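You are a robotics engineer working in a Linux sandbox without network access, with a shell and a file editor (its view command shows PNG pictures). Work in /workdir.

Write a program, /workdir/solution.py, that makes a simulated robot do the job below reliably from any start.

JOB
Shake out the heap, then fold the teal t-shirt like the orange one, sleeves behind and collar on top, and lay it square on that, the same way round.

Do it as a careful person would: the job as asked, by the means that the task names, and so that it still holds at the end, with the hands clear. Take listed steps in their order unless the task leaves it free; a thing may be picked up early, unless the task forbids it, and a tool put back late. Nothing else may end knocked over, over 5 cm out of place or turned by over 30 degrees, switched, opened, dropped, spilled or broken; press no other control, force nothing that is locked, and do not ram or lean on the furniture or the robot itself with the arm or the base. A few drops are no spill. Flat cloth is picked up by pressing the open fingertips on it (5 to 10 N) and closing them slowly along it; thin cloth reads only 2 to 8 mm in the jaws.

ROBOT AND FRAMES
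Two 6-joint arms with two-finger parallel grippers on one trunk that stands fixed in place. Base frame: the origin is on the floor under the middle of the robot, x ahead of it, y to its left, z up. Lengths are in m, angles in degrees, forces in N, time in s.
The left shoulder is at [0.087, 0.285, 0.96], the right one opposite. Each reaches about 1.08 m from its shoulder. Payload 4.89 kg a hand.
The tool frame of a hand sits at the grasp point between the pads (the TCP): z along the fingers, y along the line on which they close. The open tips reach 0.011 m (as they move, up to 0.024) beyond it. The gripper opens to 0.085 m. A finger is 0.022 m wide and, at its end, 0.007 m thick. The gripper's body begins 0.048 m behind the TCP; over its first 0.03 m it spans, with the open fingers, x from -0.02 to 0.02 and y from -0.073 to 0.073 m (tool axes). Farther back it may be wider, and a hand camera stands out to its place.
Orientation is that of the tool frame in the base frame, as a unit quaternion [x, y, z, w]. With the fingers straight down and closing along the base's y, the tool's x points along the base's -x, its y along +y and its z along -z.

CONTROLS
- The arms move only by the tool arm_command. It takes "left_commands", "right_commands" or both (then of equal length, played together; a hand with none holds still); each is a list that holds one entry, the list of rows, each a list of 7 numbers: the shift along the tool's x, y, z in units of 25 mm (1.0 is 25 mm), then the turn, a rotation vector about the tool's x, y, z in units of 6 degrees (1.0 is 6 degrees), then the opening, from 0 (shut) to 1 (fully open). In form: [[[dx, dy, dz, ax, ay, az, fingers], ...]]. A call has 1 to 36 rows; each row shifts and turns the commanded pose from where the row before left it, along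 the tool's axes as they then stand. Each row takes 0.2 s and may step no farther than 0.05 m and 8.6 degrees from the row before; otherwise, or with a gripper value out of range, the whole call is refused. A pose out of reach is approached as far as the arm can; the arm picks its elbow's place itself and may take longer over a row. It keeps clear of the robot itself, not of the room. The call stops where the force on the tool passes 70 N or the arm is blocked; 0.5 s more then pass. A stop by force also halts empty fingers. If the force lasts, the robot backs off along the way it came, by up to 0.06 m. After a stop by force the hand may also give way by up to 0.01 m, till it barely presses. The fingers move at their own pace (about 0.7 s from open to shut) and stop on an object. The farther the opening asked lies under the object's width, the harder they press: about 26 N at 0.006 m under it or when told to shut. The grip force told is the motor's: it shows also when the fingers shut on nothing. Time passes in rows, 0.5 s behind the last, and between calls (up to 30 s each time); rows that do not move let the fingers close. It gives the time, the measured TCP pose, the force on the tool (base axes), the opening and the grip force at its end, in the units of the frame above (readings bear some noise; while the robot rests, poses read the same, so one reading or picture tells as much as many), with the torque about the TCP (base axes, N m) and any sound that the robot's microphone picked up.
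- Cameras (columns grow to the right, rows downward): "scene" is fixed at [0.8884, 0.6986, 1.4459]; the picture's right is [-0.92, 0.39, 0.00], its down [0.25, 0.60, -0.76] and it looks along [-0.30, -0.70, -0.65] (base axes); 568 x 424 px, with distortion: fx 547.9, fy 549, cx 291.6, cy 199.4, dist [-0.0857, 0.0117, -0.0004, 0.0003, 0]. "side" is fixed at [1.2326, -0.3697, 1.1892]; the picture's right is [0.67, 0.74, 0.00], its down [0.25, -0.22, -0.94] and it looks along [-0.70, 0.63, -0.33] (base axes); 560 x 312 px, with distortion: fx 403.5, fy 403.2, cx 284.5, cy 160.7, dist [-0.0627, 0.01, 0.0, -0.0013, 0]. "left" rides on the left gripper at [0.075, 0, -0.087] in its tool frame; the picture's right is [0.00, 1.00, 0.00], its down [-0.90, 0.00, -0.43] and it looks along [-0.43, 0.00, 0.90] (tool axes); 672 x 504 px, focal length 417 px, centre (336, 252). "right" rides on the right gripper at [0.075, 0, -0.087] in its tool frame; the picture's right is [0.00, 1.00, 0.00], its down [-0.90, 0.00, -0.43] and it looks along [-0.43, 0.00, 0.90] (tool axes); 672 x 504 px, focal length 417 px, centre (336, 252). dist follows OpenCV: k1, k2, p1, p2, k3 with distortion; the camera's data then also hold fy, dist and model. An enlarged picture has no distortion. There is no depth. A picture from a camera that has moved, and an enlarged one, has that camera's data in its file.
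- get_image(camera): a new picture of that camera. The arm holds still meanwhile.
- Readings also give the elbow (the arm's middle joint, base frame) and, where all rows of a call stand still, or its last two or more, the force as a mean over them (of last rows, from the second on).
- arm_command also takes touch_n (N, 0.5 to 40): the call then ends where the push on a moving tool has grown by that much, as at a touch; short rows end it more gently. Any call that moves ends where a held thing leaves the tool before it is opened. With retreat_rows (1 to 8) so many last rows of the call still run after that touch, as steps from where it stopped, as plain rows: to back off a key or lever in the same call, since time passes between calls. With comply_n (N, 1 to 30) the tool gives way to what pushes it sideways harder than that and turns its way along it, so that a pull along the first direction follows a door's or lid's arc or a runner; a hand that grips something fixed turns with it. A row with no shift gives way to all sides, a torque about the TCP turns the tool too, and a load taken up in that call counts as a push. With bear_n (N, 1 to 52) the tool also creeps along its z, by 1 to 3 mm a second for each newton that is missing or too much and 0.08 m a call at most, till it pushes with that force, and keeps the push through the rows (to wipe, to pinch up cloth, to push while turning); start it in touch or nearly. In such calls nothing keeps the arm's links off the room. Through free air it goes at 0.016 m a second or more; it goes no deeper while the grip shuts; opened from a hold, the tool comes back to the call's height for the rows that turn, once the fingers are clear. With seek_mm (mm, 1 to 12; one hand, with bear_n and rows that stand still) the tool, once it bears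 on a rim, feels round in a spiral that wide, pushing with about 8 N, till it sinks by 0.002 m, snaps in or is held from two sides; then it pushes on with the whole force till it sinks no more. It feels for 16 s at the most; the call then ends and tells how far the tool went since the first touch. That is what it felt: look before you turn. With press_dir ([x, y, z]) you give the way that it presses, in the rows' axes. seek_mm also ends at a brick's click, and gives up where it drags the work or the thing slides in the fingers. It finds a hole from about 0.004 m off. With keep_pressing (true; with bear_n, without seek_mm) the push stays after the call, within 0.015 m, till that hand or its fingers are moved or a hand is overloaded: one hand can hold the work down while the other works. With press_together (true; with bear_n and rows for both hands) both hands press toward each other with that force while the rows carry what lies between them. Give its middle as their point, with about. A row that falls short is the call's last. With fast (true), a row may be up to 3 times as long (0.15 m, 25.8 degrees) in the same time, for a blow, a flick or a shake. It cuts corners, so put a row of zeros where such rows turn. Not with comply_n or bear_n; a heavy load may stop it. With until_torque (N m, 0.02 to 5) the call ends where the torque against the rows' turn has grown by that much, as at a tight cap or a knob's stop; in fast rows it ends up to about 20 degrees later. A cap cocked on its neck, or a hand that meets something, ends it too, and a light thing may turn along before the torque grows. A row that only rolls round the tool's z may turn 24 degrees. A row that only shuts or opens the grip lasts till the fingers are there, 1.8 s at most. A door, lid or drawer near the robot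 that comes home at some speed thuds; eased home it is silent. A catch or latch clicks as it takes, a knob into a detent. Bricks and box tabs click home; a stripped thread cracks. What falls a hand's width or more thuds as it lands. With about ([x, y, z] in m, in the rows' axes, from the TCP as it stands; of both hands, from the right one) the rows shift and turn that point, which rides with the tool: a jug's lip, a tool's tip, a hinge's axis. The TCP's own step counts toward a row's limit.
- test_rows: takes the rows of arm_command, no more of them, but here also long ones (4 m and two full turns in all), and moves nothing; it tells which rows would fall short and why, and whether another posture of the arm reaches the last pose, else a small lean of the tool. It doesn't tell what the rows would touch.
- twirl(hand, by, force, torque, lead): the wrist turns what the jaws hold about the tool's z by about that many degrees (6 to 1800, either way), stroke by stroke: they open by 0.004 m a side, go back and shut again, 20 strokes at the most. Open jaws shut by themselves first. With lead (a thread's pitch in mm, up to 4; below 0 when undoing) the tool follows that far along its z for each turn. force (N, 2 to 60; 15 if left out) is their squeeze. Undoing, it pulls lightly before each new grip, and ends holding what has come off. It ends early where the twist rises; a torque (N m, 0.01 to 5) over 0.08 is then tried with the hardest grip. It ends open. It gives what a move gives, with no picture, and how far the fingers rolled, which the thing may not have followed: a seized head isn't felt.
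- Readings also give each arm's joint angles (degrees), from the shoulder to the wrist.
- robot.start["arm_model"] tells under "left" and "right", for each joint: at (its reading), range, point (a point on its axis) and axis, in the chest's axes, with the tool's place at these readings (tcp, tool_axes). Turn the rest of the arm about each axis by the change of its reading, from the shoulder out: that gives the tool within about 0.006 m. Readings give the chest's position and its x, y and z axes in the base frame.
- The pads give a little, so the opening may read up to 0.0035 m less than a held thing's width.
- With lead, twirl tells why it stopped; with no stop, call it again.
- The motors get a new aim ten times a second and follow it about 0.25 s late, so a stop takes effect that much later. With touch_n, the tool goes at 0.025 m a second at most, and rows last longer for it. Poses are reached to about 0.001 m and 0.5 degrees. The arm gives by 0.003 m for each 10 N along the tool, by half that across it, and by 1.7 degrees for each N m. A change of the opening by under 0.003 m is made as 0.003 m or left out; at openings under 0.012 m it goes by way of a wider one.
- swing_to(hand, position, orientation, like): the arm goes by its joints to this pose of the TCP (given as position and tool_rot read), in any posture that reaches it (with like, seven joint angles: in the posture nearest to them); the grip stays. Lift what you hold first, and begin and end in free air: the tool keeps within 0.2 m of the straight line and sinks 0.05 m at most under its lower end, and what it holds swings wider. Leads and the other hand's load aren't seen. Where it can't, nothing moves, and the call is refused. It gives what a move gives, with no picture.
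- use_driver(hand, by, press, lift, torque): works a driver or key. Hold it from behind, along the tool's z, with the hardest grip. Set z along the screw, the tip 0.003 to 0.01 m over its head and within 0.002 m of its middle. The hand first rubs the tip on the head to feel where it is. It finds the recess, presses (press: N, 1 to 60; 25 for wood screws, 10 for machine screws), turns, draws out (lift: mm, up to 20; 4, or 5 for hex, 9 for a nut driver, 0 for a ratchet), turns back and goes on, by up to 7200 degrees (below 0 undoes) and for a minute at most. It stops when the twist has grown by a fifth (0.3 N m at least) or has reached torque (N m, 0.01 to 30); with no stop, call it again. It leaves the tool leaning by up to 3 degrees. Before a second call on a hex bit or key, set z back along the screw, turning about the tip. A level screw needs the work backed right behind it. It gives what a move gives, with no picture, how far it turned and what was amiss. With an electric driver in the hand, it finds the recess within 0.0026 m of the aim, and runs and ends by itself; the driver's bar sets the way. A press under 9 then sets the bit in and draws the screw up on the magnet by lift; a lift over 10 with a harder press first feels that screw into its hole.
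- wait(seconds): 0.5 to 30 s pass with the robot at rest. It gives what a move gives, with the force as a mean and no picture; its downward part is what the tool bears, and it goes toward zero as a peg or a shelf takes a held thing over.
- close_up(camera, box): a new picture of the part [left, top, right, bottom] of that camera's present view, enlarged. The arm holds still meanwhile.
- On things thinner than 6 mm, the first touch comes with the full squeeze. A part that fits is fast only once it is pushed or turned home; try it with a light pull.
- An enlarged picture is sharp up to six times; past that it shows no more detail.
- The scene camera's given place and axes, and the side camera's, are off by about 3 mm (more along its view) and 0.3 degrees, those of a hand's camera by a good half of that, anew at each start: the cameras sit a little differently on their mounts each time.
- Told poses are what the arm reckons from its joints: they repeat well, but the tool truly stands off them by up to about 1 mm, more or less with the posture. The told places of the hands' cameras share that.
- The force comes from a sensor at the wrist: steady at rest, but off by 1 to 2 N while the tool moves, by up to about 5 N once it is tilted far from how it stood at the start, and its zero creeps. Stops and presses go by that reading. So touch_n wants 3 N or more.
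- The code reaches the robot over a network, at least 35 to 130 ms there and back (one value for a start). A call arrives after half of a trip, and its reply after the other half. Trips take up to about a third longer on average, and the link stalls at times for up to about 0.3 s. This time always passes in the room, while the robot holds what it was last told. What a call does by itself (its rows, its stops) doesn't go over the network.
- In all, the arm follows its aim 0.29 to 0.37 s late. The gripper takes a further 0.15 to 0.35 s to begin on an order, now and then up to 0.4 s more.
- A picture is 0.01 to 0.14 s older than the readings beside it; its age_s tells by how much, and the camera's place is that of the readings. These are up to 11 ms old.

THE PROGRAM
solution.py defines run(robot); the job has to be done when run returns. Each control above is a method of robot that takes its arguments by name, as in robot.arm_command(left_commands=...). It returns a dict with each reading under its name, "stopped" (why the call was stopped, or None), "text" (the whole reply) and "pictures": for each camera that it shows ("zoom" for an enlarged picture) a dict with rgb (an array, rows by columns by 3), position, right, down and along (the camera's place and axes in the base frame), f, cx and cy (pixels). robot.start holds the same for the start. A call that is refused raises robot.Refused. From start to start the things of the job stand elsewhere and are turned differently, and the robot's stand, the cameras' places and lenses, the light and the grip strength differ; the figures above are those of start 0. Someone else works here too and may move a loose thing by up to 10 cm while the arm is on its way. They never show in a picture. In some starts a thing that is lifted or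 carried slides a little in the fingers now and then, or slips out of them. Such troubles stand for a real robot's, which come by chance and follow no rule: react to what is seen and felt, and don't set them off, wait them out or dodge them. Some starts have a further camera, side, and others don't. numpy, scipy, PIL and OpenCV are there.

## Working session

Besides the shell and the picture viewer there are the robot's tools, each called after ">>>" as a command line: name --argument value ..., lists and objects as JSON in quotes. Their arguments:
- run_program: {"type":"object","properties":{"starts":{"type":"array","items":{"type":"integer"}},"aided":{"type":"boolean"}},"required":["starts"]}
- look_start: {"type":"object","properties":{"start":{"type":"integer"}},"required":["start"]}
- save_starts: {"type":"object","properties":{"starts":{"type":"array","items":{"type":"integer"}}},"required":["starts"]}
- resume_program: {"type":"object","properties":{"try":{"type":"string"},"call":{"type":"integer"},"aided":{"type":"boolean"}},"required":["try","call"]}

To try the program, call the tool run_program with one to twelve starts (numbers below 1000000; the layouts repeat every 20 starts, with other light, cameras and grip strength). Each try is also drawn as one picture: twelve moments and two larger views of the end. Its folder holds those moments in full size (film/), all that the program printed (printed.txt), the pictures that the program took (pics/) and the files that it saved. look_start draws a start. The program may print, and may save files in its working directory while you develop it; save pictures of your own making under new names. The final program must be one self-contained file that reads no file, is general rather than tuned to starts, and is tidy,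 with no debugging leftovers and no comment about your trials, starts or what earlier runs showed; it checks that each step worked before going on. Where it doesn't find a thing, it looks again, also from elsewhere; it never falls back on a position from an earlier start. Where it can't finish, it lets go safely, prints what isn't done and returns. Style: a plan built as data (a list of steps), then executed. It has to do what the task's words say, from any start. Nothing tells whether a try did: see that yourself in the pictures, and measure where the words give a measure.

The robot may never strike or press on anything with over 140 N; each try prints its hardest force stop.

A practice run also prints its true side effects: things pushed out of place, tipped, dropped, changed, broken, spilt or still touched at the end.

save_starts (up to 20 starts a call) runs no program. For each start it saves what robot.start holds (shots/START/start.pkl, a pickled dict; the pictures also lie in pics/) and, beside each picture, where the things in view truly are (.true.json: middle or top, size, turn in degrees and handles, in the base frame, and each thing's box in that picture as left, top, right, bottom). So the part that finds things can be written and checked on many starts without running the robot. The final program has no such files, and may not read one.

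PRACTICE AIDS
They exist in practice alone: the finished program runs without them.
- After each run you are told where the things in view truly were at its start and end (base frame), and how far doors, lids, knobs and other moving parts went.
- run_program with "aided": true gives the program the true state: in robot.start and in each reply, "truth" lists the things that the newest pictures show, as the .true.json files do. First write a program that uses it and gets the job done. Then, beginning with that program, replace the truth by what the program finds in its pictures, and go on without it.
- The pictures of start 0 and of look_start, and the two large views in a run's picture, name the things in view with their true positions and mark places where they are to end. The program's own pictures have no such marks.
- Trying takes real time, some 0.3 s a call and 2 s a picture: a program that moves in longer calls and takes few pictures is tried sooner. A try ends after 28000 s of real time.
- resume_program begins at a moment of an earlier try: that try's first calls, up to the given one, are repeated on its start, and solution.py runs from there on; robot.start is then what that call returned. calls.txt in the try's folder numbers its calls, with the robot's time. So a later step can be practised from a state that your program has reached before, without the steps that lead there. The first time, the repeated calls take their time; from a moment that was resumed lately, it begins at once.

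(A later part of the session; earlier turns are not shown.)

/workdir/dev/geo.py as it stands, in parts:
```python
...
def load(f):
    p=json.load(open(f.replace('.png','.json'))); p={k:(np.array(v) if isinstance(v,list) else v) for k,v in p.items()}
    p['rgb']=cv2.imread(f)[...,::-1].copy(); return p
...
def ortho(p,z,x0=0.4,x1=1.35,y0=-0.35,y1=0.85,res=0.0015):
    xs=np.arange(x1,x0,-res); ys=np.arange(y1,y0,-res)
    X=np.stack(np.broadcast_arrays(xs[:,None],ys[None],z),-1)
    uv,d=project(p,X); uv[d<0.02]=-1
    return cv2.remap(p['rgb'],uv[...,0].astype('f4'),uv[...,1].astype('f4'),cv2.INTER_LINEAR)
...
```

```bash
cd /workdir; cat dev/job.py | sed -n 1,330p
```

```text
# ------------------------------------------------------------------ the job

TABLE_Z, TABLE_EDGE, PILE_TOP = 0.74, 0.58, 0.785
OVERHEAD = pose((0.655, 0.16), 1.315, 0, (0, 0), OPEN)
OVER_PILE = pose((0.655, 0.56), 1.315, 0, (0, 0), OPEN)
ASIDE = {'left': OVER_PILE, 'right': pose((0.55, -0.20), 1.00, 0, (0, 0), OPEN)}
HANG_AT, HANG_Z = {'left': (0.74, 0.20), 'right': (0.76, 0.05)}, 1.48
LOOK_FROM = {'left': -60.0, 'right': 75.0}
TAKE_FROM = {'left': -15.0, 'right': 30.0}
SIDE = {'left': 1, 'right': -1}
PINCH_GAP = 0.042
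SWINGS = [(0.05, 0.05), (-0.04, 0), (0.05, 0.05), (-0.04, 0), (0, 0)]
PICK_UP_HOLD, SLEEVE_HOLD, SHOULDER_HOLD = 0.21, 0.195, 0.125
FIRST_FOLD, SECOND_FOLD = {'left': 0.112, 'right': 0.098}, {'left': 0.124, 'right': 0.104}
FOLDED_Y, MEETING_POINT = -0.02, np.array([0.74, 0.235])
HEM_LANDS_AT, OVERHANG = 0.068, 0.072
BAR_PITCH, THINNEST_PACKET = 72, 0.003
TRAY_HALF, TRAY_GYRATION, TRAY_TOLERANCE = np.array([0.15, 0.125]), 0.15, (0.03, 10)


def level_hand(at, z, direction, gap=KEEP, lean=78):
    return pose(at, z, direction, lean * unit(direction), gap)


def watching(target, direction, distance):
    """The pose whose camera faces the target from that level distance."""
    p = level_hand((0, 0), 0, direction, OPEN, 70)
    p[:3] = target - distance * np.append(unit(direction), 0) - axes_of(p) @ CAMERA_IN_TOOL
    return p


def first_watch(hand):
    return watching(np.append(HANG_AT[OTHER[hand]], HANG_Z - 0.36), LOOK_FROM[hand], 0.42)


def advanced(p, by, gap=KEEP):
    """The pose moved along its own fingers."""
    at = p[:3] + by * axes_of(p)[:, 2]
    return pose(at, at[2], p[3], p[4:6], gap)


def raised(p, by):
    return p + pose((0, 0), by, 0, (0, 0), 0)


def resting(p, surface):
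    """The pose at the height where its lowest fingertip touches the surface."""
    return pose(p[:2], surface + tip_depth(p), p[3], p[4:6], p[6])


def shutting(p):
    """Waypoints that shut the fingers, inching on so that no row waits for them."""
    return [advanced(p, 0.001 * k, 0) for k in range(1, 6)]


@dataclass
class Line:
    """Both hands holding cloth along y: the left one at y, the right one a span from it."""
    y: float
    span: float

    def at(self, x, height, lean, left_ahead=(0, 0)):
        return {'left': pose((x + left_ahead[0], self.y), TABLE_Z + height + left_ahead[1], -90, (lean, 0)),
                'right': pose((x, self.y - self.span), TABLE_Z + height, 90, (lean, 0))}


@dataclass
class Bar:
    """Both hands side by side with an edge of the folded shirt between their fingers, each half from the middle."""
    half: float

    def at(self, middle, z, pitch, ahead=0.0, gap=0.0, reaching=0.0):
        """The poses that put the lower fingertips there, tipped forward by pitch and the right ones inward by reaching."""
        poses = {}
        for hand, inward in {'left': -12, 'right': 12 + reaching}.items():
            way = np.array([unit(pitch)[1], np.tan(np.radians(inward)), unit(pitch)[0]])
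            lean = np.degrees(np.arctan2(np.linalg.norm(way[:2]), way[2])) * unit(ahead + angle_of(way))
            p = pose(middle + SIDE[hand] * self.half * unit(ahead + 90), z, ahead - SIDE[hand] * 90 + inward * pitch / 90, lean, gap)
            p[:3] += axes_of(p) @ [0, SIDE[hand] * gap / 2, -tip_reach(gap)]
            poses[hand] = p
        return poses


class Job:
    def __init__(self, robot):
        self.arms = Arms(robot)
        self.view = None            # the last look from above
        self.pile = None            # where the orange shirt is now
        self.home = None            # where it stood before its tray was slid
        self.cover = None           # once the teal shirt hides it: its offset and turn from that
        self.collar_y = None        # how far toward the pile the spread shirt may reach

    # ---- looking

    def look(self, z=TABLE_Z + 0.004, places=(OVERHEAD, OVER_PILE), colour=teal_pixels, least=HEAPED):
        """Looks down from one place after another till that much of the cloth is in view."""
        for place in places:
            goals = {'left': place} if self.arms.holds('right') else {'left': place, 'right': ASIDE['right']}
            if any(np.linalg.norm(self.arms.now(h)[:3] - p[:3]) > 0.01 for h, p in goals.items()):
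                self.arms.move({h: [p] for h, p in goals.items()}, step=0.13)
            self.view = View(self.arms.picture('left', of_table=True), colour, z)
            if self.view.area > least:
                return self.view
        raise Trouble('the shirt that is looked for is not in view')

    def see_pile(self):
        """Finds the pile by the orange shirt or, once that is covered, by the teal one on it."""
        places = (OVERHEAD, OVER_PILE) if self.pile and self.pile.middle[1] < 0.4 else (OVER_PILE, OVERHEAD)
        if self.cover:
            offset, turn = self.cover
            top = Box.around(self.look(PILE_TOP + 0.014, places, least=FOLDED).points, self.pile.ahead)
            self.pile = Box(top.place(*offset), top.ahead + turn)
        else:
            self.pile = self.look(PILE_TOP - 0.005, places, orange_pixels, least=FOLDED).folded_box()
        note('    pile', np.round([*self.pile.middle, self.pile.ahead, self.view.area], 3).tolist(), len(self.view.chest_print))  #dev

    def find_pile(self):
        self.see_pile()
        self.collar_y = min(0.38, self.view.points[:, 1].min() - 0.025)

    def see_far_sleeve(self):
        sleeve = self.look().far_sleeve()
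        if not sleeve:
            raise Trouble('the far sleeve does not lie free')
        return sleeve

    def ready_to_fold(self, sleeve):
        """Whether the shirt lies flat on its back, with its near sleeve stretched out or over the table's edge."""
        if not (self.view.face_up and sleeve.lies_flat()):
            return False
        near = self.view.extent(sleeve.lie, 0, 0.14)[0]
        return near < -0.2 or sleeve.lie.place((near, 0.14))[0] < TABLE_EDGE + 0.004

    def see_one_side_folded(self):
        sleeve = self.see_far_sleeve()
        if self.view.face_up or not sleeve.lies_flat():
            raise Trouble('the shirt does not lie flat on its chest')
        folds = [-self.view.extent(sleeve.lie, 0, v)[0] for v in (0.07, 0.25, 0.43)]
        note('    folds', np.round(folds, 3), sleeve.lie)  #dev
        if np.abs(np.array(folds) - FOLDED_SIZE[1] / 2).max() > 0.022:
            raise Trouble('the first side is not folded straight')
        return sleeve

    def see_folded(self, thickness, ahead, length):
        """The box of the shirt, which has to fill a rectangle of that length and the pile's width."""
        view = self.look(TABLE_Z + thickness)
        box = Box.around(view.points, ahead)
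        note('    box', np.round([*box.middle, box.ahead, box.length, box.width, view.area / (box.length * box.width)], 3).tolist())  #dev
        if abs(box.length - length) > 0.04 or abs(box.width - FOLDED_SIZE[1]) > 0.03 or view.area < 0.8 * box.length * box.width:
            raise Trouble('the folds do not lie square')
        return box

    # ---- taking hold, carrying and letting go

    def check_held(self, *hands):
        for hand in hands:
            if not self.arms.holds(hand):
                raise Trouble(f'the {hand} hand holds no cloth')

    def check_taken(self, *hands):
        if not all(self.arms.holds(h) for h in hands):
            self.let_go(*hands)
            raise Missed('the fingers shut on no cloth')

    def come_down(self, poses):
        self.arms.move({h: [raised(p, by) for by in (0.08, 0.081, 0.02, 0)] for h, p in poses.items()},
                       step=(0.12, 0.12, 0.03, 0.02))

    def pinch(self, spots, surface=TABLE_Z + 0.004):
        """Presses open fingertips on the cloth and shuts them along it."""
        usual = pose(z=surface + 0.025, lean=(0, 0), gap=PINCH_GAP)
        self.come_down({h: resting(leaned_to_reach(h, np.where(np.isnan(p), usual, p)), surface + 0.002) for h, p in spots.items()})
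        paths = {}
        for hand in spots:
            p = self.arms.now(hand)
            inching = 0.0004 * unit(p[3])
            paths[hand] = [p] * 4 + [pose(p[:2] + k * inching, gap=p[6] * max(0, 1 - k / 5)) for k in range(1, 9)]
        self.arms.move(paths, bear_n=7)
        self.check_taken(*spots)

    def both(self, holds, step=0.048, **options):
        self.arms.move({h: [p[h] for p in holds] for h in holds[0]}, step, **options)

    def carry(self, holds, step=0.048):
        self.both(holds, step)
        self.check_held(*holds[0])

    def let_go(self, *hands, gap=0.03, brush=None):
        """Opens the fingers and draws them out of the cloth: backward, or by the level way given as brush."""
        paths = {}
        for hand in hands:
            p = self.arms.now(hand)
            out = -0.04 * axes_of(p)[:, 2] if brush is None else np.append(brush, 0.002)
            paths[hand] = [pose(p[:2] + k * out[:2], p[2] + k * out[2], gap=gap) for k in (0.04, 0.08, 0.12, 0.16, 0.6, 1)]
            paths[hand].append(pose(z=p[2] + out[2] + 0.048))
        self.arms.move(paths)

    def lifting(self, hand):
        return self.arms.holds(hand) and self.arms.now(hand)[2] > TABLE_Z + 0.12

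    def come_clear(self):
        """After a mishap the hands let go, except for one that would drop the shirt or alone still has it."""
        keeps_right = self.lifting('right') or (self.arms.holds('right') and not self.arms.holds('left'))
        keeper = 'right' if keeps_right else 'left' if self.lifting('left') else None
        hands = [h for h in HANDS if h != keeper and self.arms.gap[h] < OPEN]
        if hands:
            self.let_go(*hands, gap=OPEN if keeper else 0.06)

    def put_down(self):
        """Lowers the shirt, if it hangs from a hand, and lets go of it."""
        for hand in HANDS:
            if self.lifting(hand):
                self.arms.move({OTHER[hand]: [ASIDE[OTHER[hand]]]}, step=0.12)
                self.arms.move({hand: [pose(MEETING_POINT, PILE_TOP + 0.06, 0, (0, 0))]})
            if self.arms.holds(hand):
                self.let_go(hand, gap=OPEN)

    # ---- shaking out

    def pick_up(self):
        """Takes a heap by its top, else a sleeve with the left hand or a corner with the right; returns that hand."""
        for hand in HANDS:
            if self.lifting(hand):
                return hand
        if self.arms.holds('right'):
            self.let_go('right', gap=0.05)
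        view = self.look()
        sleeve = view.front_sleeve() or view.far_sleeve()
        if sleeve and sleeve.shoulder_spot(PICK_UP_HOLD)[0] > TABLE_EDGE + 0.015:
            hand, spot, inward = 'left', sleeve.shoulder_spot(PICK_UP_HOLD), sleeve.lie.turn
        else:
            spot, inward = view.nearest_tip(TABLE_EDGE + 0.01)
            hand = 'right' if np.linalg.norm(spot - ARM_BASE['right']) < 0.96 else 'left'
        if view.area > 0.045 and self.surface_at(spot) == TABLE_Z:
            self.arms.move({OTHER[hand]: [first_watch(OTHER[hand])]}, step=0.12)
            self.pinch({hand: pose(spot, yaw=wrap(inward - heading(hand, spot), 180) + heading(hand, spot))})
            return hand
        camera = self.arms.now('left')[:2] - [CAMERA_IN_TOOL[0], 0]
        spot = camera + (view.points.mean(0) - camera) * 0.93
        hand = 'left' if spot[1] > 0.35 or np.linalg.norm(spot - ARM_BASE['right']) > 1.05 else 'right'
        watch = {OTHER[hand]: [first_watch(OTHER[hand])]}
        if view.area < 0.04:
            grip = leaned_to_reach(hand, pose(spot, TABLE_Z + 0.12, heading(hand, spot), (0, 0), OPEN))
            self.arms.move({hand: [advanced(grip, -0.11, OPEN)], **watch}, step=0.12)
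            self.arms.move({hand: [grip] + shutting(grip)})
        if not self.arms.holds(hand):
            spot = view.innermost(TABLE_EDGE + 0.01)
            self.arms.move(watch, step=0.12)
            self.pinch({hand: pose(spot, yaw=heading(hand, spot))}, self.surface_at(spot) + 0.025)
        return hand

    def surface_at(self, xy):
        return PILE_TOP if np.all(np.abs(self.pile.local(xy)) < TRAY_HALF + 0.03) else TABLE_Z

    def hang_from(self, hand):
        up = pose(z=max(self.arms.now(hand)[2], TABLE_Z + 0.25))
        hanging = level_hand(HANG_AT[hand], HANG_Z, heading(hand, HANG_AT[hand]), lean=85)
        other = OTHER[hand]
        self.arms.move({hand: [up, hanging], other: [pose(gap=OPEN), first_watch(other)]}, step=(0.048, 0.08))
        self.check_held(hand)

    def take_lowest(self, hand):
        """Takes the lowest tip of the cloth that hangs from the other hand; returns the length between the hands."""
        holder = self.arms.now(OTHER[hand])[:3]
        for attempt in range(3):
            if attempt:
                self.arms.move({hand: [advanced(self.arms.now(hand), -0.12, OPEN), first_watch(hand)]}, step=(0.04, 0.1))
            pictures = [self.arms.picture(hand)]
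            rough = np.append(holder[:2], lowest_tip(pictures, holder)[2])
            for direction in np.linspace(LOOK_FROM[hand], TAKE_FROM[hand], 3)[1:]:
                self.arms.move({hand: [watching(rough, direction, 0.30)]}, step=0.1)
                pictures.append(self.arms.picture(hand))
            tip = lowest_tip(pictures, holder) + attempt * np.append(0.015 * unit(TAKE_FROM[hand]), 0.012)
            grip = leaned_to_reach(hand, level_hand(tip, tip[2], TAKE_FROM[hand], OPEN))
            self.arms.move({hand: [raised(advanced(grip, -0.09), -0.03), grip] + shutting(grip)})
            self.check_held(OTHER[hand])
            if self.arms.holds(hand):
                return np.linalg.norm(holder - tip)
        self.arms.move({hand: [advanced(self.arms.now(hand), -0.12, OPEN)]})
        self.put_down()
        raise Trouble('the lowest tip of the hanging shirt could not be taken')

    def hand_over(self, giver, length):
        """Brings the hands side by side, where the giver lets go."""
        apart = min(0.3, 0.85 * length)
        paths = {h: [pose((0.75, 0.12 + SIDE[h] * apart / 2), 1.36)] for h in HANDS}
        back = -0.10 * unit(self.arms.now(giver)[3])
        paths[giver] += [pose(paths[giver][0][:2] + back * k, gap=OPEN) for k in (0.02, 0.04, 0.06, 0.08, 1)]
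        self.arms.move(paths)

    def open_heap(self):
        """Works the hands to opposite corners and lays the shirt down stretched; the right hand keeps its hold."""
        holder = self.pick_up()
        for turn in range(3):
            self.hang_from(holder)
            length = self.take_lowest(OTHER[holder])
            note('    length', round(length, 3))  #dev
            if length > 0.452 or turn == 2:
                break
            self.hand_over(holder, length)
            holder = OTHER[holder]
        half = min(0.485 * length, 0.24)
        middle, ways = min(0.14, self.collar_y - half), {'left': 0, 'right': 20}
        self.carry([{h: pose((x, middle + SIDE[h] * half), TABLE_Z + height, ways[h], lean * unit(ways[h])) for h in HANDS}
                    for x, height, lean in [(0.60, 0.42, 50), (0.57, 0.33, 40), (0.885, 0.05, 25)]])
        self.let_go('left', gap=0.05)

    # ---- spreading

    def lift_line(self, shoulder_u, hem_u, longest):
        """Lifts the shirt by the shoulder and the hem that the hands hold, and draws it taut."""
        apart = np.linalg.norm(self.arms.now('left')[:2] - self.arms.now('right')[:2])
        line = Line(self.collar_y - shoulder_u / 3, min(apart + 0.005, longest - 0.05))
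        height = hem_u + CUFF[0] + 0.06
        self.carry([{h: pose(z=TABLE_Z + 0.10) for h in HANDS}, line.at(0.82, height, 10, (0, shoulder_u - hem_u))], (0.048, 0.07))
        self.arms.move({'right': [pose((0.82, line.y - longest))]}, step=0.005, touch_n=3)
        self.check_held(*HANDS)
        note('    span', round(line.span, 3), round(line.y - self.arms.now('right')[1], 3))  #dev
        line.span = line.y - self.arms.now('right')[1] - 0.008
        return line, height

    def draw_out(self, line, top, shoulder_u, hem_u, end):
        """Lays the hanging shirt down from its lower edge on, drawing it toward the robot."""
        path = [(1.02, top - 0.01, 90), (0.93, hem_u + HEM[0] + 0.04, 90), (end + 0.045, 0.06, 135), (end, 0.036, 170)]
        self.carry([line.at(x, height, 40, (shoulder_u - hem_u) * unit(slant)) for x, height, slant in path])
        self.let_go(*HANDS)

    def shake_and_lay(self, shoulder_u, hem_u):
```

```bash
cd /workdir; cat dev/job.py | sed -n 331,620p; cat dev/hooks.py dev/e13.py dev/mk.sh
```

```text
        line, top = self.lift_line(shoulder_u, hem_u, 0.405 + 0.55 * (SLEEVE_HOLD - shoulder_u))
        self.carry([line.at(0.86 + dx, top + dz, 10, (0, shoulder_u - hem_u)) for dx, dz in SWINGS], 0.14)
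        self.draw_out(line, top, shoulder_u, hem_u, 0.585)

    def pinch_side(self, lie, shoulder, hem):
        self.pinch({'left': pose(shoulder, yaw=wrap(lie.turn)), 'right': pose(hem, yaw=min(wrap(lie.turn + 180), 100))})

    def shake_out(self):
        """Shakes the shirt by its free sleeve and the hem corner that the right hand still holds."""
        sleeve = self.look().front_sleeve()
        if not sleeve or self.view.area < WELL_SPREAD:
            raise Trouble('no sleeve lies free')
        if sleeve.lie.side != NEAR or not -70 < sleeve.lie.turn < -25:
            raise Trouble('the free sleeve does not lie on the side that the right hand holds')
        self.check_held('right')
        self.pinch({'left': pose(sleeve.shoulder_spot(SLEEVE_HOLD), yaw=wrap(sleeve.lie.turn))})
        self.shake_and_lay(SLEEVE_HOLD, HEM[0] - 0.015)

    def shoulder_spot(self, lie, u):
        return lie.place((u, self.view.extent(lie, 1, u)[0] + 0.025))

    def far_hem_corner(self, lie):
        return self.view.outermost(lie.place(HEM), lie.direction((0.5, 0.87)), 0.2)

    def shake_by_shoulders(self, lie):
        """Lets the shirt hang by both shoulders, so that folds drop out of its hem; returns how it then lies."""
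        near = min(SHOULDER_HOLD, lie.origin[0] - TABLE_EDGE - 0.025)
        if near < COLLAR[0]:
            raise Trouble('a shoulder hangs over the edge of the table')
        yaw = wrap(lie.turn + 90)
        self.pinch({'left': pose(self.shoulder_spot(lie, SHOULDER_HOLD), yaw=yaw, gap=0.034),
                    'right': pose(self.shoulder_spot(lie, -near), yaw=yaw, lean=35 * unit(yaw), gap=0.034)})

        def held(y, height, lean):
            return {'left': pose((0.85, y), TABLE_Z + height - 0.3 * (SHOULDER_HOLD - near) * height, 0, (lean, -0.4 * lean)),
                    'right': pose((0.85 - SHOULDER_HOLD - near, y), TABLE_Z + height, 0, (35 + 1.15 * lean, 0.4 * lean))}
        self.carry([held(0.28, 0.12, 0), held(0.12, 0.52, 35)], (0.048, 0.07))
        self.carry([held(0.12 + dy, 0.52 + dz, 35) for dy, dz in SWINGS], 0.14)
        end = self.collar_y - 0.04
        self.carry([held(end - 0.43, 0.49, 42), held(end - 0.36, 0.40, 38), held(end - 0.04, 0.07, 0), held(end, 0.04, 0)])
        self.let_go(*HANDS)
        self.look()
        return Lie(np.array([0.85 - SHOULDER_HOLD, self.collar_y]), -90)

    def spread(self):
        """Turns the shirt over by its far side until it lies flat, chest up."""
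        if any(self.arms.holds(h) for h in HANDS):
            raise Trouble('the shirt hangs from one hand')
        for turn in range(6):
            sleeve = self.see_far_sleeve()
            if self.ready_to_fold(sleeve):
                return
            flat, lie = sleeve.lies_flat(), sleeve.lie
            corner = sleeve.outline.at(sleeve.hem) if sleeve.hem_misfit < 3 else self.far_hem_corner(lie)
            shoulder, u = sleeve.shoulder_spot(SLEEVE_HOLD), SLEEVE_HOLD
            if not flat and (turn % 2 or lie.in_pattern(corner)[1] < 0.36):
                lie = self.shake_by_shoulders(lie)
                corner, shoulder, u = self.far_hem_corner(lie), self.shoulder_spot(lie, SHOULDER_HOLD), SHOULDER_HOLD
            self.pinch_side(lie, shoulder, corner - lie.direction((0.025, 0.02)))
            self.shake_and_lay(u, HEM[0] - 0.03)
        raise Trouble('the shirt does not come to lie flat')

    # ---- folding

    def fold_first_side(self):
        """Lifts the far fold line, so that the sleeve drops behind, and lays the shirt on its chest."""
        sleeve, (shoulder_u, hem_u) = self.see_far_sleeve(), FIRST_FOLD.values()
        if not self.ready_to_fold(sleeve):
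            raise Trouble('the shirt does not lie flat')
        hem = sleeve.outline.at(sleeve.hem, HEM[0] - hem_u) - sleeve.lie.direction((0, 0.015))
        self.pinch_side(sleeve.lie, sleeve.shoulder_spot(shoulder_u), hem)
        self.draw_out(*self.lift_line(shoulder_u, hem_u, 0.455), shoulder_u, hem_u, 0.62)

    def fold_over(self, ends, heights):
        """Carries what each hand holds over in an arc of that height, and lets go."""
        starts = {h: self.arms.now(h) for h in ends}
        holds = []
        for angle in np.linspace(0, 180, 9)[1:]:
            part = np.repeat([(1 - unit(angle)[0]) / 2, angle / 180, KEEP], [2, 4, 1])
            holds.append({h: raised(p + part * (ends[h] - p), heights[h] * unit(angle)[1]) for h, p in starts.items()})
        self.carry(holds, 0.04)
        self.let_go(*HANDS)

    def fold_second_side(self):
        """Takes the far cuff and hem corner over to the shirt's back."""
        sleeve = self.see_one_side_folded()
        lie, outline = sleeve.lie, sleeve.outline
        along = angle_of(outline.at(sleeve.cuff_low) - outline.at(sleeve.cuff))
        corner = outline.at(sleeve.hem) - lie.direction((0.014, 0.013))
        self.pinch({'left': pose(outline.at(sleeve.cuff, 0.022) + 0.02 * unit(along - 90), yaw=wrap(along + 90) - 90, gap=0.034),
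                    'right': pose(corner, yaw=wrap(lie.turn + 180), gap=0.034)})
        held = {'left': CUFF - 0.02 * unit(31) + 0.022 * unit(121), 'right': (HEM[0] - 0.014, lie.in_pattern(corner)[1])}
        ends = {h: resting(pose(lie.place((2 * SECOND_FOLD[h] - u, v)), 0, self.arms.now(h)[3], (50, 0), 0.03), TABLE_Z + 0.018)
                for h, (u, v) in held.items()}
        self.fold_over(ends, {h: 0.92 * (u - SECOND_FOLD[h]) for h, (u, _) in held.items()})

    def fold_hem_up(self):
        """Takes both ends of the hem over to the shoulders."""
        lie = self.see_folded(0.007, 90, HEM[1]).lie()
        (low, high), shoulders = self.view.extent(lie, 0, 0.44), self.view.extent(lie, 0, 0.08)
        spots, ends, yaw = {}, {}, wrap(lie.turn + 90)
        for hand, u in {'left': high - 0.022, 'right': low + 0.022}.items():
            hem = self.view.extent(lie, 1, u)[1]
            spots[hand] = pose(lie.place((u, hem - 0.02)), yaw=yaw, lean={'left': (0, 0), 'right': (35, 0)}[hand], gap=0.034)
            target = lie.place((u + shoulders.mean() - (low + high) / 2, HEM_LANDS_AT))
            ends[hand] = resting(pose(target, 0, yaw, {'left': (0, -30), 'right': (35, 0)}[hand], 0.03), TABLE_Z + 0.018)
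        self.pinch(spots, TABLE_Z + 0.007)
        self.fold_over(ends, {h: 0.13 for h in HANDS})

    # ---- onto the pile

    def turn_to_edge(self):
        """Presses open fingertips on the folded shirt and turns it till its open end overhangs the table's edge."""
        box = self.see_folded(0.014, 90, FOLDED_SIZE[0])
        goal = np.array([TABLE_EDGE - OVERHANG + box.length / 2, FOLDED_Y])
        holds = []
        for part in np.linspace(0, 1, 11):
            ahead = np.interp(part, (0.05, 0.8), (box.ahead, 180))
            x = np.interp(part, (0, 0.25, 0.6, 1), (box.middle[0], 0.75, 0.735, goal[0]))
            middle = np.array([x, np.interp(part, (0, 0.8), (box.middle[1], goal[1]))]) - 0.022 * unit(ahead)
            across = ahead - 72
            holds.append({h: pose(middle + SIDE[h] * 0.07 * unit(across), KEEP, across - 180 * (h == 'left'),
                                  {'left': -10, 'right': 30}[h] * unit(across), 0.078) for h in HANDS})
        self.come_down({h: resting(p, TABLE_Z + 0.012) for h, p in holds[0].items()})
        self.arms.move({h: [self.arms.now(h)] * 5 + [p[h] for p in holds[1:]] for h in HANDS}, step=0.018, bear_n=6)
        with suppress(Trouble):     # splayed fingers that spring back read as a lost hold
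            self.arms.move({h: [pose(z=self.arms.now(h)[2] + 0.003, gap=OPEN), pose(z=TABLE_Z + 0.12)] for h in HANDS})
        self.arms.move({h: [pose(z=TABLE_Z + 0.15, gap=OPEN)] for h in HANDS})
        turned = self.see_folded(0.012, 180, FOLDED_SIZE[0])
        if not Box(turned.place((box.length - turned.length) / 2), turned.ahead).near(Box(goal, 180), 0.03, 12):
            raise Trouble('the folded shirt did not follow the fingers to the edge')

    def push_tray(self, goal):
        """Pushes the tray by one side with both fingertips, set where it takes just the turn wanted."""
        pile = self.pile
        shift, turn = goal.middle - pile.middle, goal.ahead - pile.ahead
        quarter = (round((angle_of(shift) - pile.ahead) / 90) + 2) % 4 - 2
        way, half = pile.ahead + 90 * quarter, TRAY_HALF[quarter % 2]
        slant = np.radians(wrap(angle_of(shift) - way - turn / 2))
        lever = (TRAY_GYRATION ** 2 * np.radians(turn) / max(np.linalg.norm(shift), 0.01) + half * np.sin(slant)) / np.cos(slant)

        def behind(part, clear=0.0):
            box = Box(pile.middle + part * shift, way + part * turn)
            at = box.place(-half - 0.011 - clear, -np.clip(lever, -0.08, 0.08))
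            return resting(pose(at, 0, box.ahead, (0, 0), OPEN), TABLE_Z + 0.003)
        self.arms.move({'left': [raised(behind(0, 0.03), 0.16)], 'right': [ASIDE['right']]}, step=0.12)
        self.come_down({'left': behind(0, 0.03)})
        path = [behind(0, -0.004), *map(behind, (0.25, 0.5, 0.75, 0.95, 1)), behind(1, 0.02), raised(behind(1, 0.03), 0.14)]
        self.arms.move({'left': path}, step=(0.012, 0.025, 0.025, 0.025, 0.025, 0.008, 0.02, 0.048))
        self.pile = goal

    def check_pile_at(self, goal):
        self.see_pile()
        if not self.pile.near(goal, *TRAY_TOLERANCE):
            raise Trouble('the tray did not go where it was pushed')

    def fetch_pile(self):
        """The pile stands out of the right hand's reach, so its tray is slid beside the folded shirt."""
        self.see_pile()
        self.home = self.home or self.pile
        goal = Box(MEETING_POINT, np.clip(self.pile.ahead, -6, 0))
        self.push_tray(goal)
        self.check_pile_at(goal)

    def take_overhang(self, bar, grip):
        """Brings a finger of each hand up under the overhang and shuts on all its layers."""
        under = [bar.at((TABLE_EDGE - out, grip[1]), TABLE_Z - down, BAR_PITCH, gap=gap)
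                 for out, down, gap in [(OVERHANG + 0.012, 0.06, OPEN), (0.025, 0.06, OPEN), (0.008, 0.038, OPEN), (0.008, -0.012, 0.05)]]
        self.arms.move({h: [raised(p, 0.16), p] for h, p in under[0].items()}, step=(0.1, 0.048))
        self.arms.picture('left'), self.arms.picture('right')  #dev
        self.both(under[1:], 0.016)
        inside, shut = bar.at(grip, TABLE_Z + 0.012, BAR_PITCH, gap=0.05), bar.at(grip, TABLE_Z + 0.034, BAR_PITCH)
        self.arms.move({h: [inside[h], *shutting(advanced(shut[h], -0.004))] for h in HANDS}, 0.012)
        self.arms.picture('left'), self.arms.picture('right')  #dev
        if min(self.arms.opening(h) for h in HANDS) < THINNEST_PACKET:
            self.both([inside, inside, *under[::-1], {h: raised(p, 0.16) for h, p in under[0].items()}], [0.012] * 6 + [0.048])
            raise Missed('the fingers did not get all layers of the folded shirt')

    def lay_on_pile(self):
        """Lifts the folded shirt by its overhanging end and turns it over onto the pile."""
        self.see_pile()
        pile, box = self.pile, self.see_folded(0.012, 180, FOLDED_SIZE[0])
        low, high = self.view.extent(box.lie(), 0, 0.07)
        bar = Bar((high - low) / 2 - 0.025)
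        grip = np.array([TABLE_EDGE + 0.007, box.lie().place(((low + high) / 2, 0.04))[1]])
        hang = box.place(-box.length / 2)[0] - grip[0]
        note('    hang', round(hang, 3), round(bar.half, 3))  #dev
        self.take_overhang(bar, grip)
        bar.half += 0.003
        self.carry([bar.at(grip + (part * hang, 0), TABLE_Z + up * hang, pitch)
                    for part, up, pitch in [(0.03, 0.3, 64), (0.2, 0.68, 44), (0.4, 1.0, 22), (0.4, 1.5, 0)]], 0.035)
        self.arms.picture('scene')  #dev
        ahead = pile.ahead + 4 + (box.ahead - 180) / 2
        tips = [(0, hang + 0.035), (0, hang + 0.034), (0, hang + 0.033), (0.01, hang - 0.005), (0.071, hang - 0.045),
                (0.13, hang - 0.10), (hang - 0.022, 0.042), (hang - 0.003, 0.022)]
        holds = [bar.at(pile.place(by - 0.114), PILE_TOP + up, 0, ahead, reaching=3 * by / hang) for by, up in tips]
        self.carry(holds[:3], 0.03)
        self.carry(holds[3:], 0.022)
        self.arms.picture('scene')  #dev
        self.let_go(*HANDS, gap=0.04, brush=0.065 * unit(pile.ahead))

    def check_result(self):
        view = self.look(PILE_TOP + 0.014)
        flaw = view.flaw_on(self.pile)
        if flaw:
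            raise Trouble(flaw)
        top = Box.around(view.points, self.pile.ahead)
        self.cover = top.local(self.pile.middle), self.pile.ahead - top.ahead

    def return_pile(self):
        """Slides the tray back to its place, if it is out; a shirt that is still held rides along on it."""
        self.put_down()
        if self.home and not self.pile.near(self.home, *TRAY_TOLERANCE):
            self.push_tray(self.home)
            if self.cover:
                self.check_pile_at(self.home)

    def clear_hands(self):
        self.arms.move({h: [ASIDE[h]] for h in HANDS}, step=0.12)


# ------------------------------------------------------------------ the plan

@dataclass
class Step:
    """Each step checks the work so far. Where that fails, the plan goes back, till the step's tries are used up."""
    what: str
    do: Callable
    back_to: str
    tries: int
    even_on_giving_up: bool = False


PLAN = [
    Step('find the pile', Job.find_pile, 'find the pile', 3),
    Step('make room', Job.return_pile, 'make room', 3),
    Step('open the heap', Job.open_heap, 'open the heap', 10),
    Step('shake the shirt out', Job.shake_out, 'open the heap', 16),
    Step('see where the pile is now', Job.find_pile, 'open the heap', 3),
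    Step('spread it flat', Job.spread, 'open the heap', 10),
    Step('fold one side behind', Job.fold_first_side, 'spread it flat', 8),
    Step('fold the other side behind', Job.fold_second_side, 'open the heap', 6),
    Step('fold the hem up behind', Job.fold_hem_up, 'open the heap', 6),
    Step('turn its open end to the edge', Job.turn_to_edge, 'open the heap', 4),
    Step('slide the pile alongside', Job.fetch_pile, 'slide the pile alongside', 4),
    Step('lay the shirt on the pile', Job.lay_on_pile, 'make room', 9),
    Step('see that it lies neat and square', Job.check_result, 'make room', 3),
    Step('leave the pile in its place', Job.return_pile, 'leave the pile in its place', 4, even_on_giving_up=True),
    Step('move the hands clear', Job.clear_hands, 'move the hands clear', 2, even_on_giving_up=True),
]
REGRASPS = 2


def run(robot):
    job, names = Job(robot), [step.what for step in PLAN]
    failures, undone = Counter(), []
    index = misses = 0
    while index < len(PLAN):
        step = PLAN[index]
        if failures[step.what] >= step.tries or (undone and not step.even_on_giving_up):
            undone.append(step.what)
            index += 1
            continue
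        try:
            step.do(job)
            index, misses = index + 1, 0
        except (Trouble, robot.Refused) as trouble:
            print(f'Could not {step.what}: {trouble}')
            note('TROUBLE', repr(trouble))  #dev
            with suppress(Trouble, robot.Refused):
                job.come_clear()
            failures[step.what] += 1
            if isinstance(trouble, Missed) and misses < REGRASPS:
                misses += 1
            elif failures[step.what] < step.tries:
                index, misses = names.index(step.back_to), 0
    print('Not done: ' + '; '.join(undone) if undone else 'Done: the teal shirt lies folded on the orange one.')


# ---- dev hooks
import time, json, traceback
_log = open('log.txt', 'w')
def note(*a): print(*a, file=_log, flush=True)
class TimeUp(Exception): pass
class Spy:
    limit = 1e9
    def __init__(s, r): s._r = r; s.start = r.start; s.Refused = r.Refused; s.n = 0; s.t0 = time.time(); s.clock = 0
    def __getattr__(s, name):
        def call(**kw):
            if s.clock > s.limit: raise TimeUp()
            o = getattr(s._r, name)(**kw); s.n += 1
            who = '.'.join([f.name for f in traceback.extract_stack()[:-1] if f.name not in ('move', 'picture', '<module>', 'go')][-2:])
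            if 'clock' in o:
                s.clock = o['clock']
                f = lambda h: '%d,%d,%d o%.1f F%d,%d,%d' % (*np.round(np.array(o[h+'_position'])*1000), o[h+'_opening']*1000, *np.round(o[h+'_wrist_force']))
                extra = [l for l in o['text'].split('\n') if not any(l.startswith(k) for k in ('clock', 'left', 'right', 'chest'))]
                note('%d %.1f/%.0f %s | L %s | R %s %s' % (s.n, o['clock'], time.time()-s.t0, who, f('left'), f('right'), (o['stopped'] or ' '.join(extra))[:150]))
            else:
                t = [t for t in o.get('truth') or [] if 'teal' in t['name']]
                note(s.n, who, 'PIC', kw.get('camera'), [t[0].get(k) for k in ('own_corners', 'neck', 'top_z', 'lies_open')] if t else '')
                for c, p in o.get('pictures', {}).items():
                    n = 'c%03d_%s_%s' % (s.n, who, c)
                    cv2.imwrite(n + '.png', p['rgb'][..., ::-1])
                    json.dump({k: (v.tolist() if hasattr(v, 'tolist') else v) for k, v in p.items() if k != 'rgb'}, open(n + '.json', 'w'))
            return o
        return call
def _logged(fs):
    def f(self):
        r = fs(self); note('    fit', r and (r.lie.origin.round(3).tolist(), round(r.lie.turn), r.lie.side), round(r.misfit, 1) if r else 'none', 'area', round(self.area, 3), 'print', len(self.chest_print)); return r
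    return f
View.far_sleeve, View.front_sleeve = _logged(View.far_sleeve), _logged(View.front_sleeve)
_tip = lowest_tip
def lowest_tip(*a):
    r = _tip(*a); note('    tip', r.round(3)); return r

_run = run
def run(robot):
    robot = Spy(robot); robot.limit = 480
    try: _run(robot)
    except TimeUp as e: note('TROUBLE', repr(e))
    except Exception: note(traceback.format_exc())
#!/bin/bash
cd /workdir; cat "$@" > solution.py; python3 -m py_compile solution.py && echo built
```

```bash
cd /workdir; cat mine/o3.py; for s in 41 51 58 49; do echo == $s; grep -n -B6 -A1 TROUBLE runs/024_start$s/log.txt | cut -c1-200; done
```

```text
"""grid of ortho crops.  usage: RUN pattern cols start[:i,j]..."""
import sys,glob,re; sys.path.insert(0,'dev'); import geo,cv2,numpy as np
run,pat,cols=sys.argv[1],sys.argv[2],int(sys.argv[3]); ims=[]; W=1600//cols; res=.74/W
for s in sys.argv[4:]:
    s,*sel=s.split(':')
    fs=[f for f in sorted(glob.glob(f'runs/{run}_start{s}/c*look_left.png')) if re.search(pat,f)]
    if sel: fs=[fs[int(i)] for i in sel[0].split(',') if -len(fs)<=int(i)<len(fs)]
    for f in fs:
        im=geo.ortho(geo.load(f),.745,.52,1.04,-.22,.52,res)[...,::-1]; im=cv2.resize(im,(W,int(W*.52/.74))).astype('f4')
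        im=np.clip(im*150/np.median(im[...,1]),0,255).astype('u1') if 0 else im.astype('u1')
        cv2.putText(im,s+' '+f.split('/')[-1][1:4],(2,12),0,.45,(0,0,255),1); ims.append(im)
while len(ims)%cols: ims.append(ims[0]*0)
cv2.imwrite('mine/m.png',np.vstack([np.hstack(ims[i:i+cols]) for i in range(0,len(ims),cols)]))
== 41
59-42 86.8/1088 carry.both | L 606,342,780 o3.6 F2,-3,0 | R 620,-98,776 o2.4 F-1,1,1 
60-43 88.9/1103 draw_out.let_go | L 581,344,857 o30.4 F0,-1,1 | R 594,-99,854 o30.4 F-1,-2,0 
61-44 91.9/1108 see_far_sleeve.look | L 656,160,1315 o85.2 F1,0,0 | R 551,-200,1001 o85.2 F0,0,0 
62-45 see_far_sleeve.look PIC left 
63-    fit ([0.721, 0.384], -95, 1) 0.8 area 0.139 print 0
64-    flat 9.0 [0.465 0.012 0.016]
65:TROUBLE Trouble('the shirt does not lie flat on its chest')
66-46 pick_up.look PIC left 
== 51
103-    span 0.389 0.44
104-77 195.4/2275 carry.both | L 606,343,779 o2.9 F1,-3,-1 | R 622,-90,775 o3.1 F0,2,1 
105-78 197.6/2314 draw_out.let_go | L 580,344,857 o29.9 F1,-1,0 | R 595,-90,854 o30.4 F0,1,1 
106-79 199.9/2319 see_far_sleeve.look | L 655,159,1316 o85.3 F1,0,0 | R 550,-200,1000 o85.3 F0,0,-1 
107-80 see_far_sleeve.look PIC left 
108-    fit None none area 0.13 print 0
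109:TROUBLE Trouble('the far sleeve does not lie free')
110-81 pick_up.look PIC left 
== 58
59-42 94.9/1117 carry.both | L 606,344,780 o3.5 F2,-2,3 | R 618,-101,776 o2.4 F-1,1,0 
60-43 97.1/1135 draw_out.let_go | L 580,344,858 o30.4 F1,0,3 | R 592,-101,855 o30.4 F-1,-1,-1 
61-44 100.4/1140 see_far_sleeve.look | L 656,160,1314 o84.7 F0,0,0 | R 550,-199,1000 o85.1 F0,0,0 
62-45 see_far_sleeve.look PIC left 
63-    fit ([0.706, 0.394], -94, 1) 0.8 area 0.139 print 0
64-    flat 9.0 [0.437 0.044 0.046]
65:TROUBLE Trouble('the shirt does not lie flat on its chest')
66-46 pick_up.look PIC left 
== 49
44-33 69.0/890 see_pile.look | L 655,557,1316 o85.2 F0,0,0 | R 549,-200,1000 o85.2 F-1,0,0 
45-34 see_pile.look PIC left 
46-    pile [0.783, 0.66, -10.108, 0.044] 650
47-35 70.8/894 see_far_sleeve.look | L 654,159,1313 o85.2 F0,0,0 | R 550,-200,1000 o85.2 F-1,0,0 
48-36 see_far_sleeve.look PIC left 
49-    fit None none area 0.15 print 891
50:TROUBLE Trouble('the far sleeve does not lie free')
51-37 pick_up.look PIC left 
```

```bash
cd /workdir; cat > /tmp/v.py <<'E'
import sys,glob; sys.path.insert(0,'dev'); import geo,cv2,numpy as np
ims=[]
for s,n in [(41,45),(58,45),(51,80),(49,36)]:
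    f=glob.glob(f'runs/024_start{s}/c{n:03d}*left.png')[0]
    im=geo.ortho(geo.load(f),.745,.52,1.04,-.22,.52,.74/800)[...,::-1]
    im=cv2.resize(im,(800,562)); cv2.putText(im,f'{s} {n}',(2,14),0,.6,(0,0,255),1); ims.append(im)
cv2.imwrite('mine/m.png',np.vstack([np.hstack(ims[:2]),np.hstack(ims[2:])]))
E
python3 /tmp/v.py
```

```text
(no output)
```

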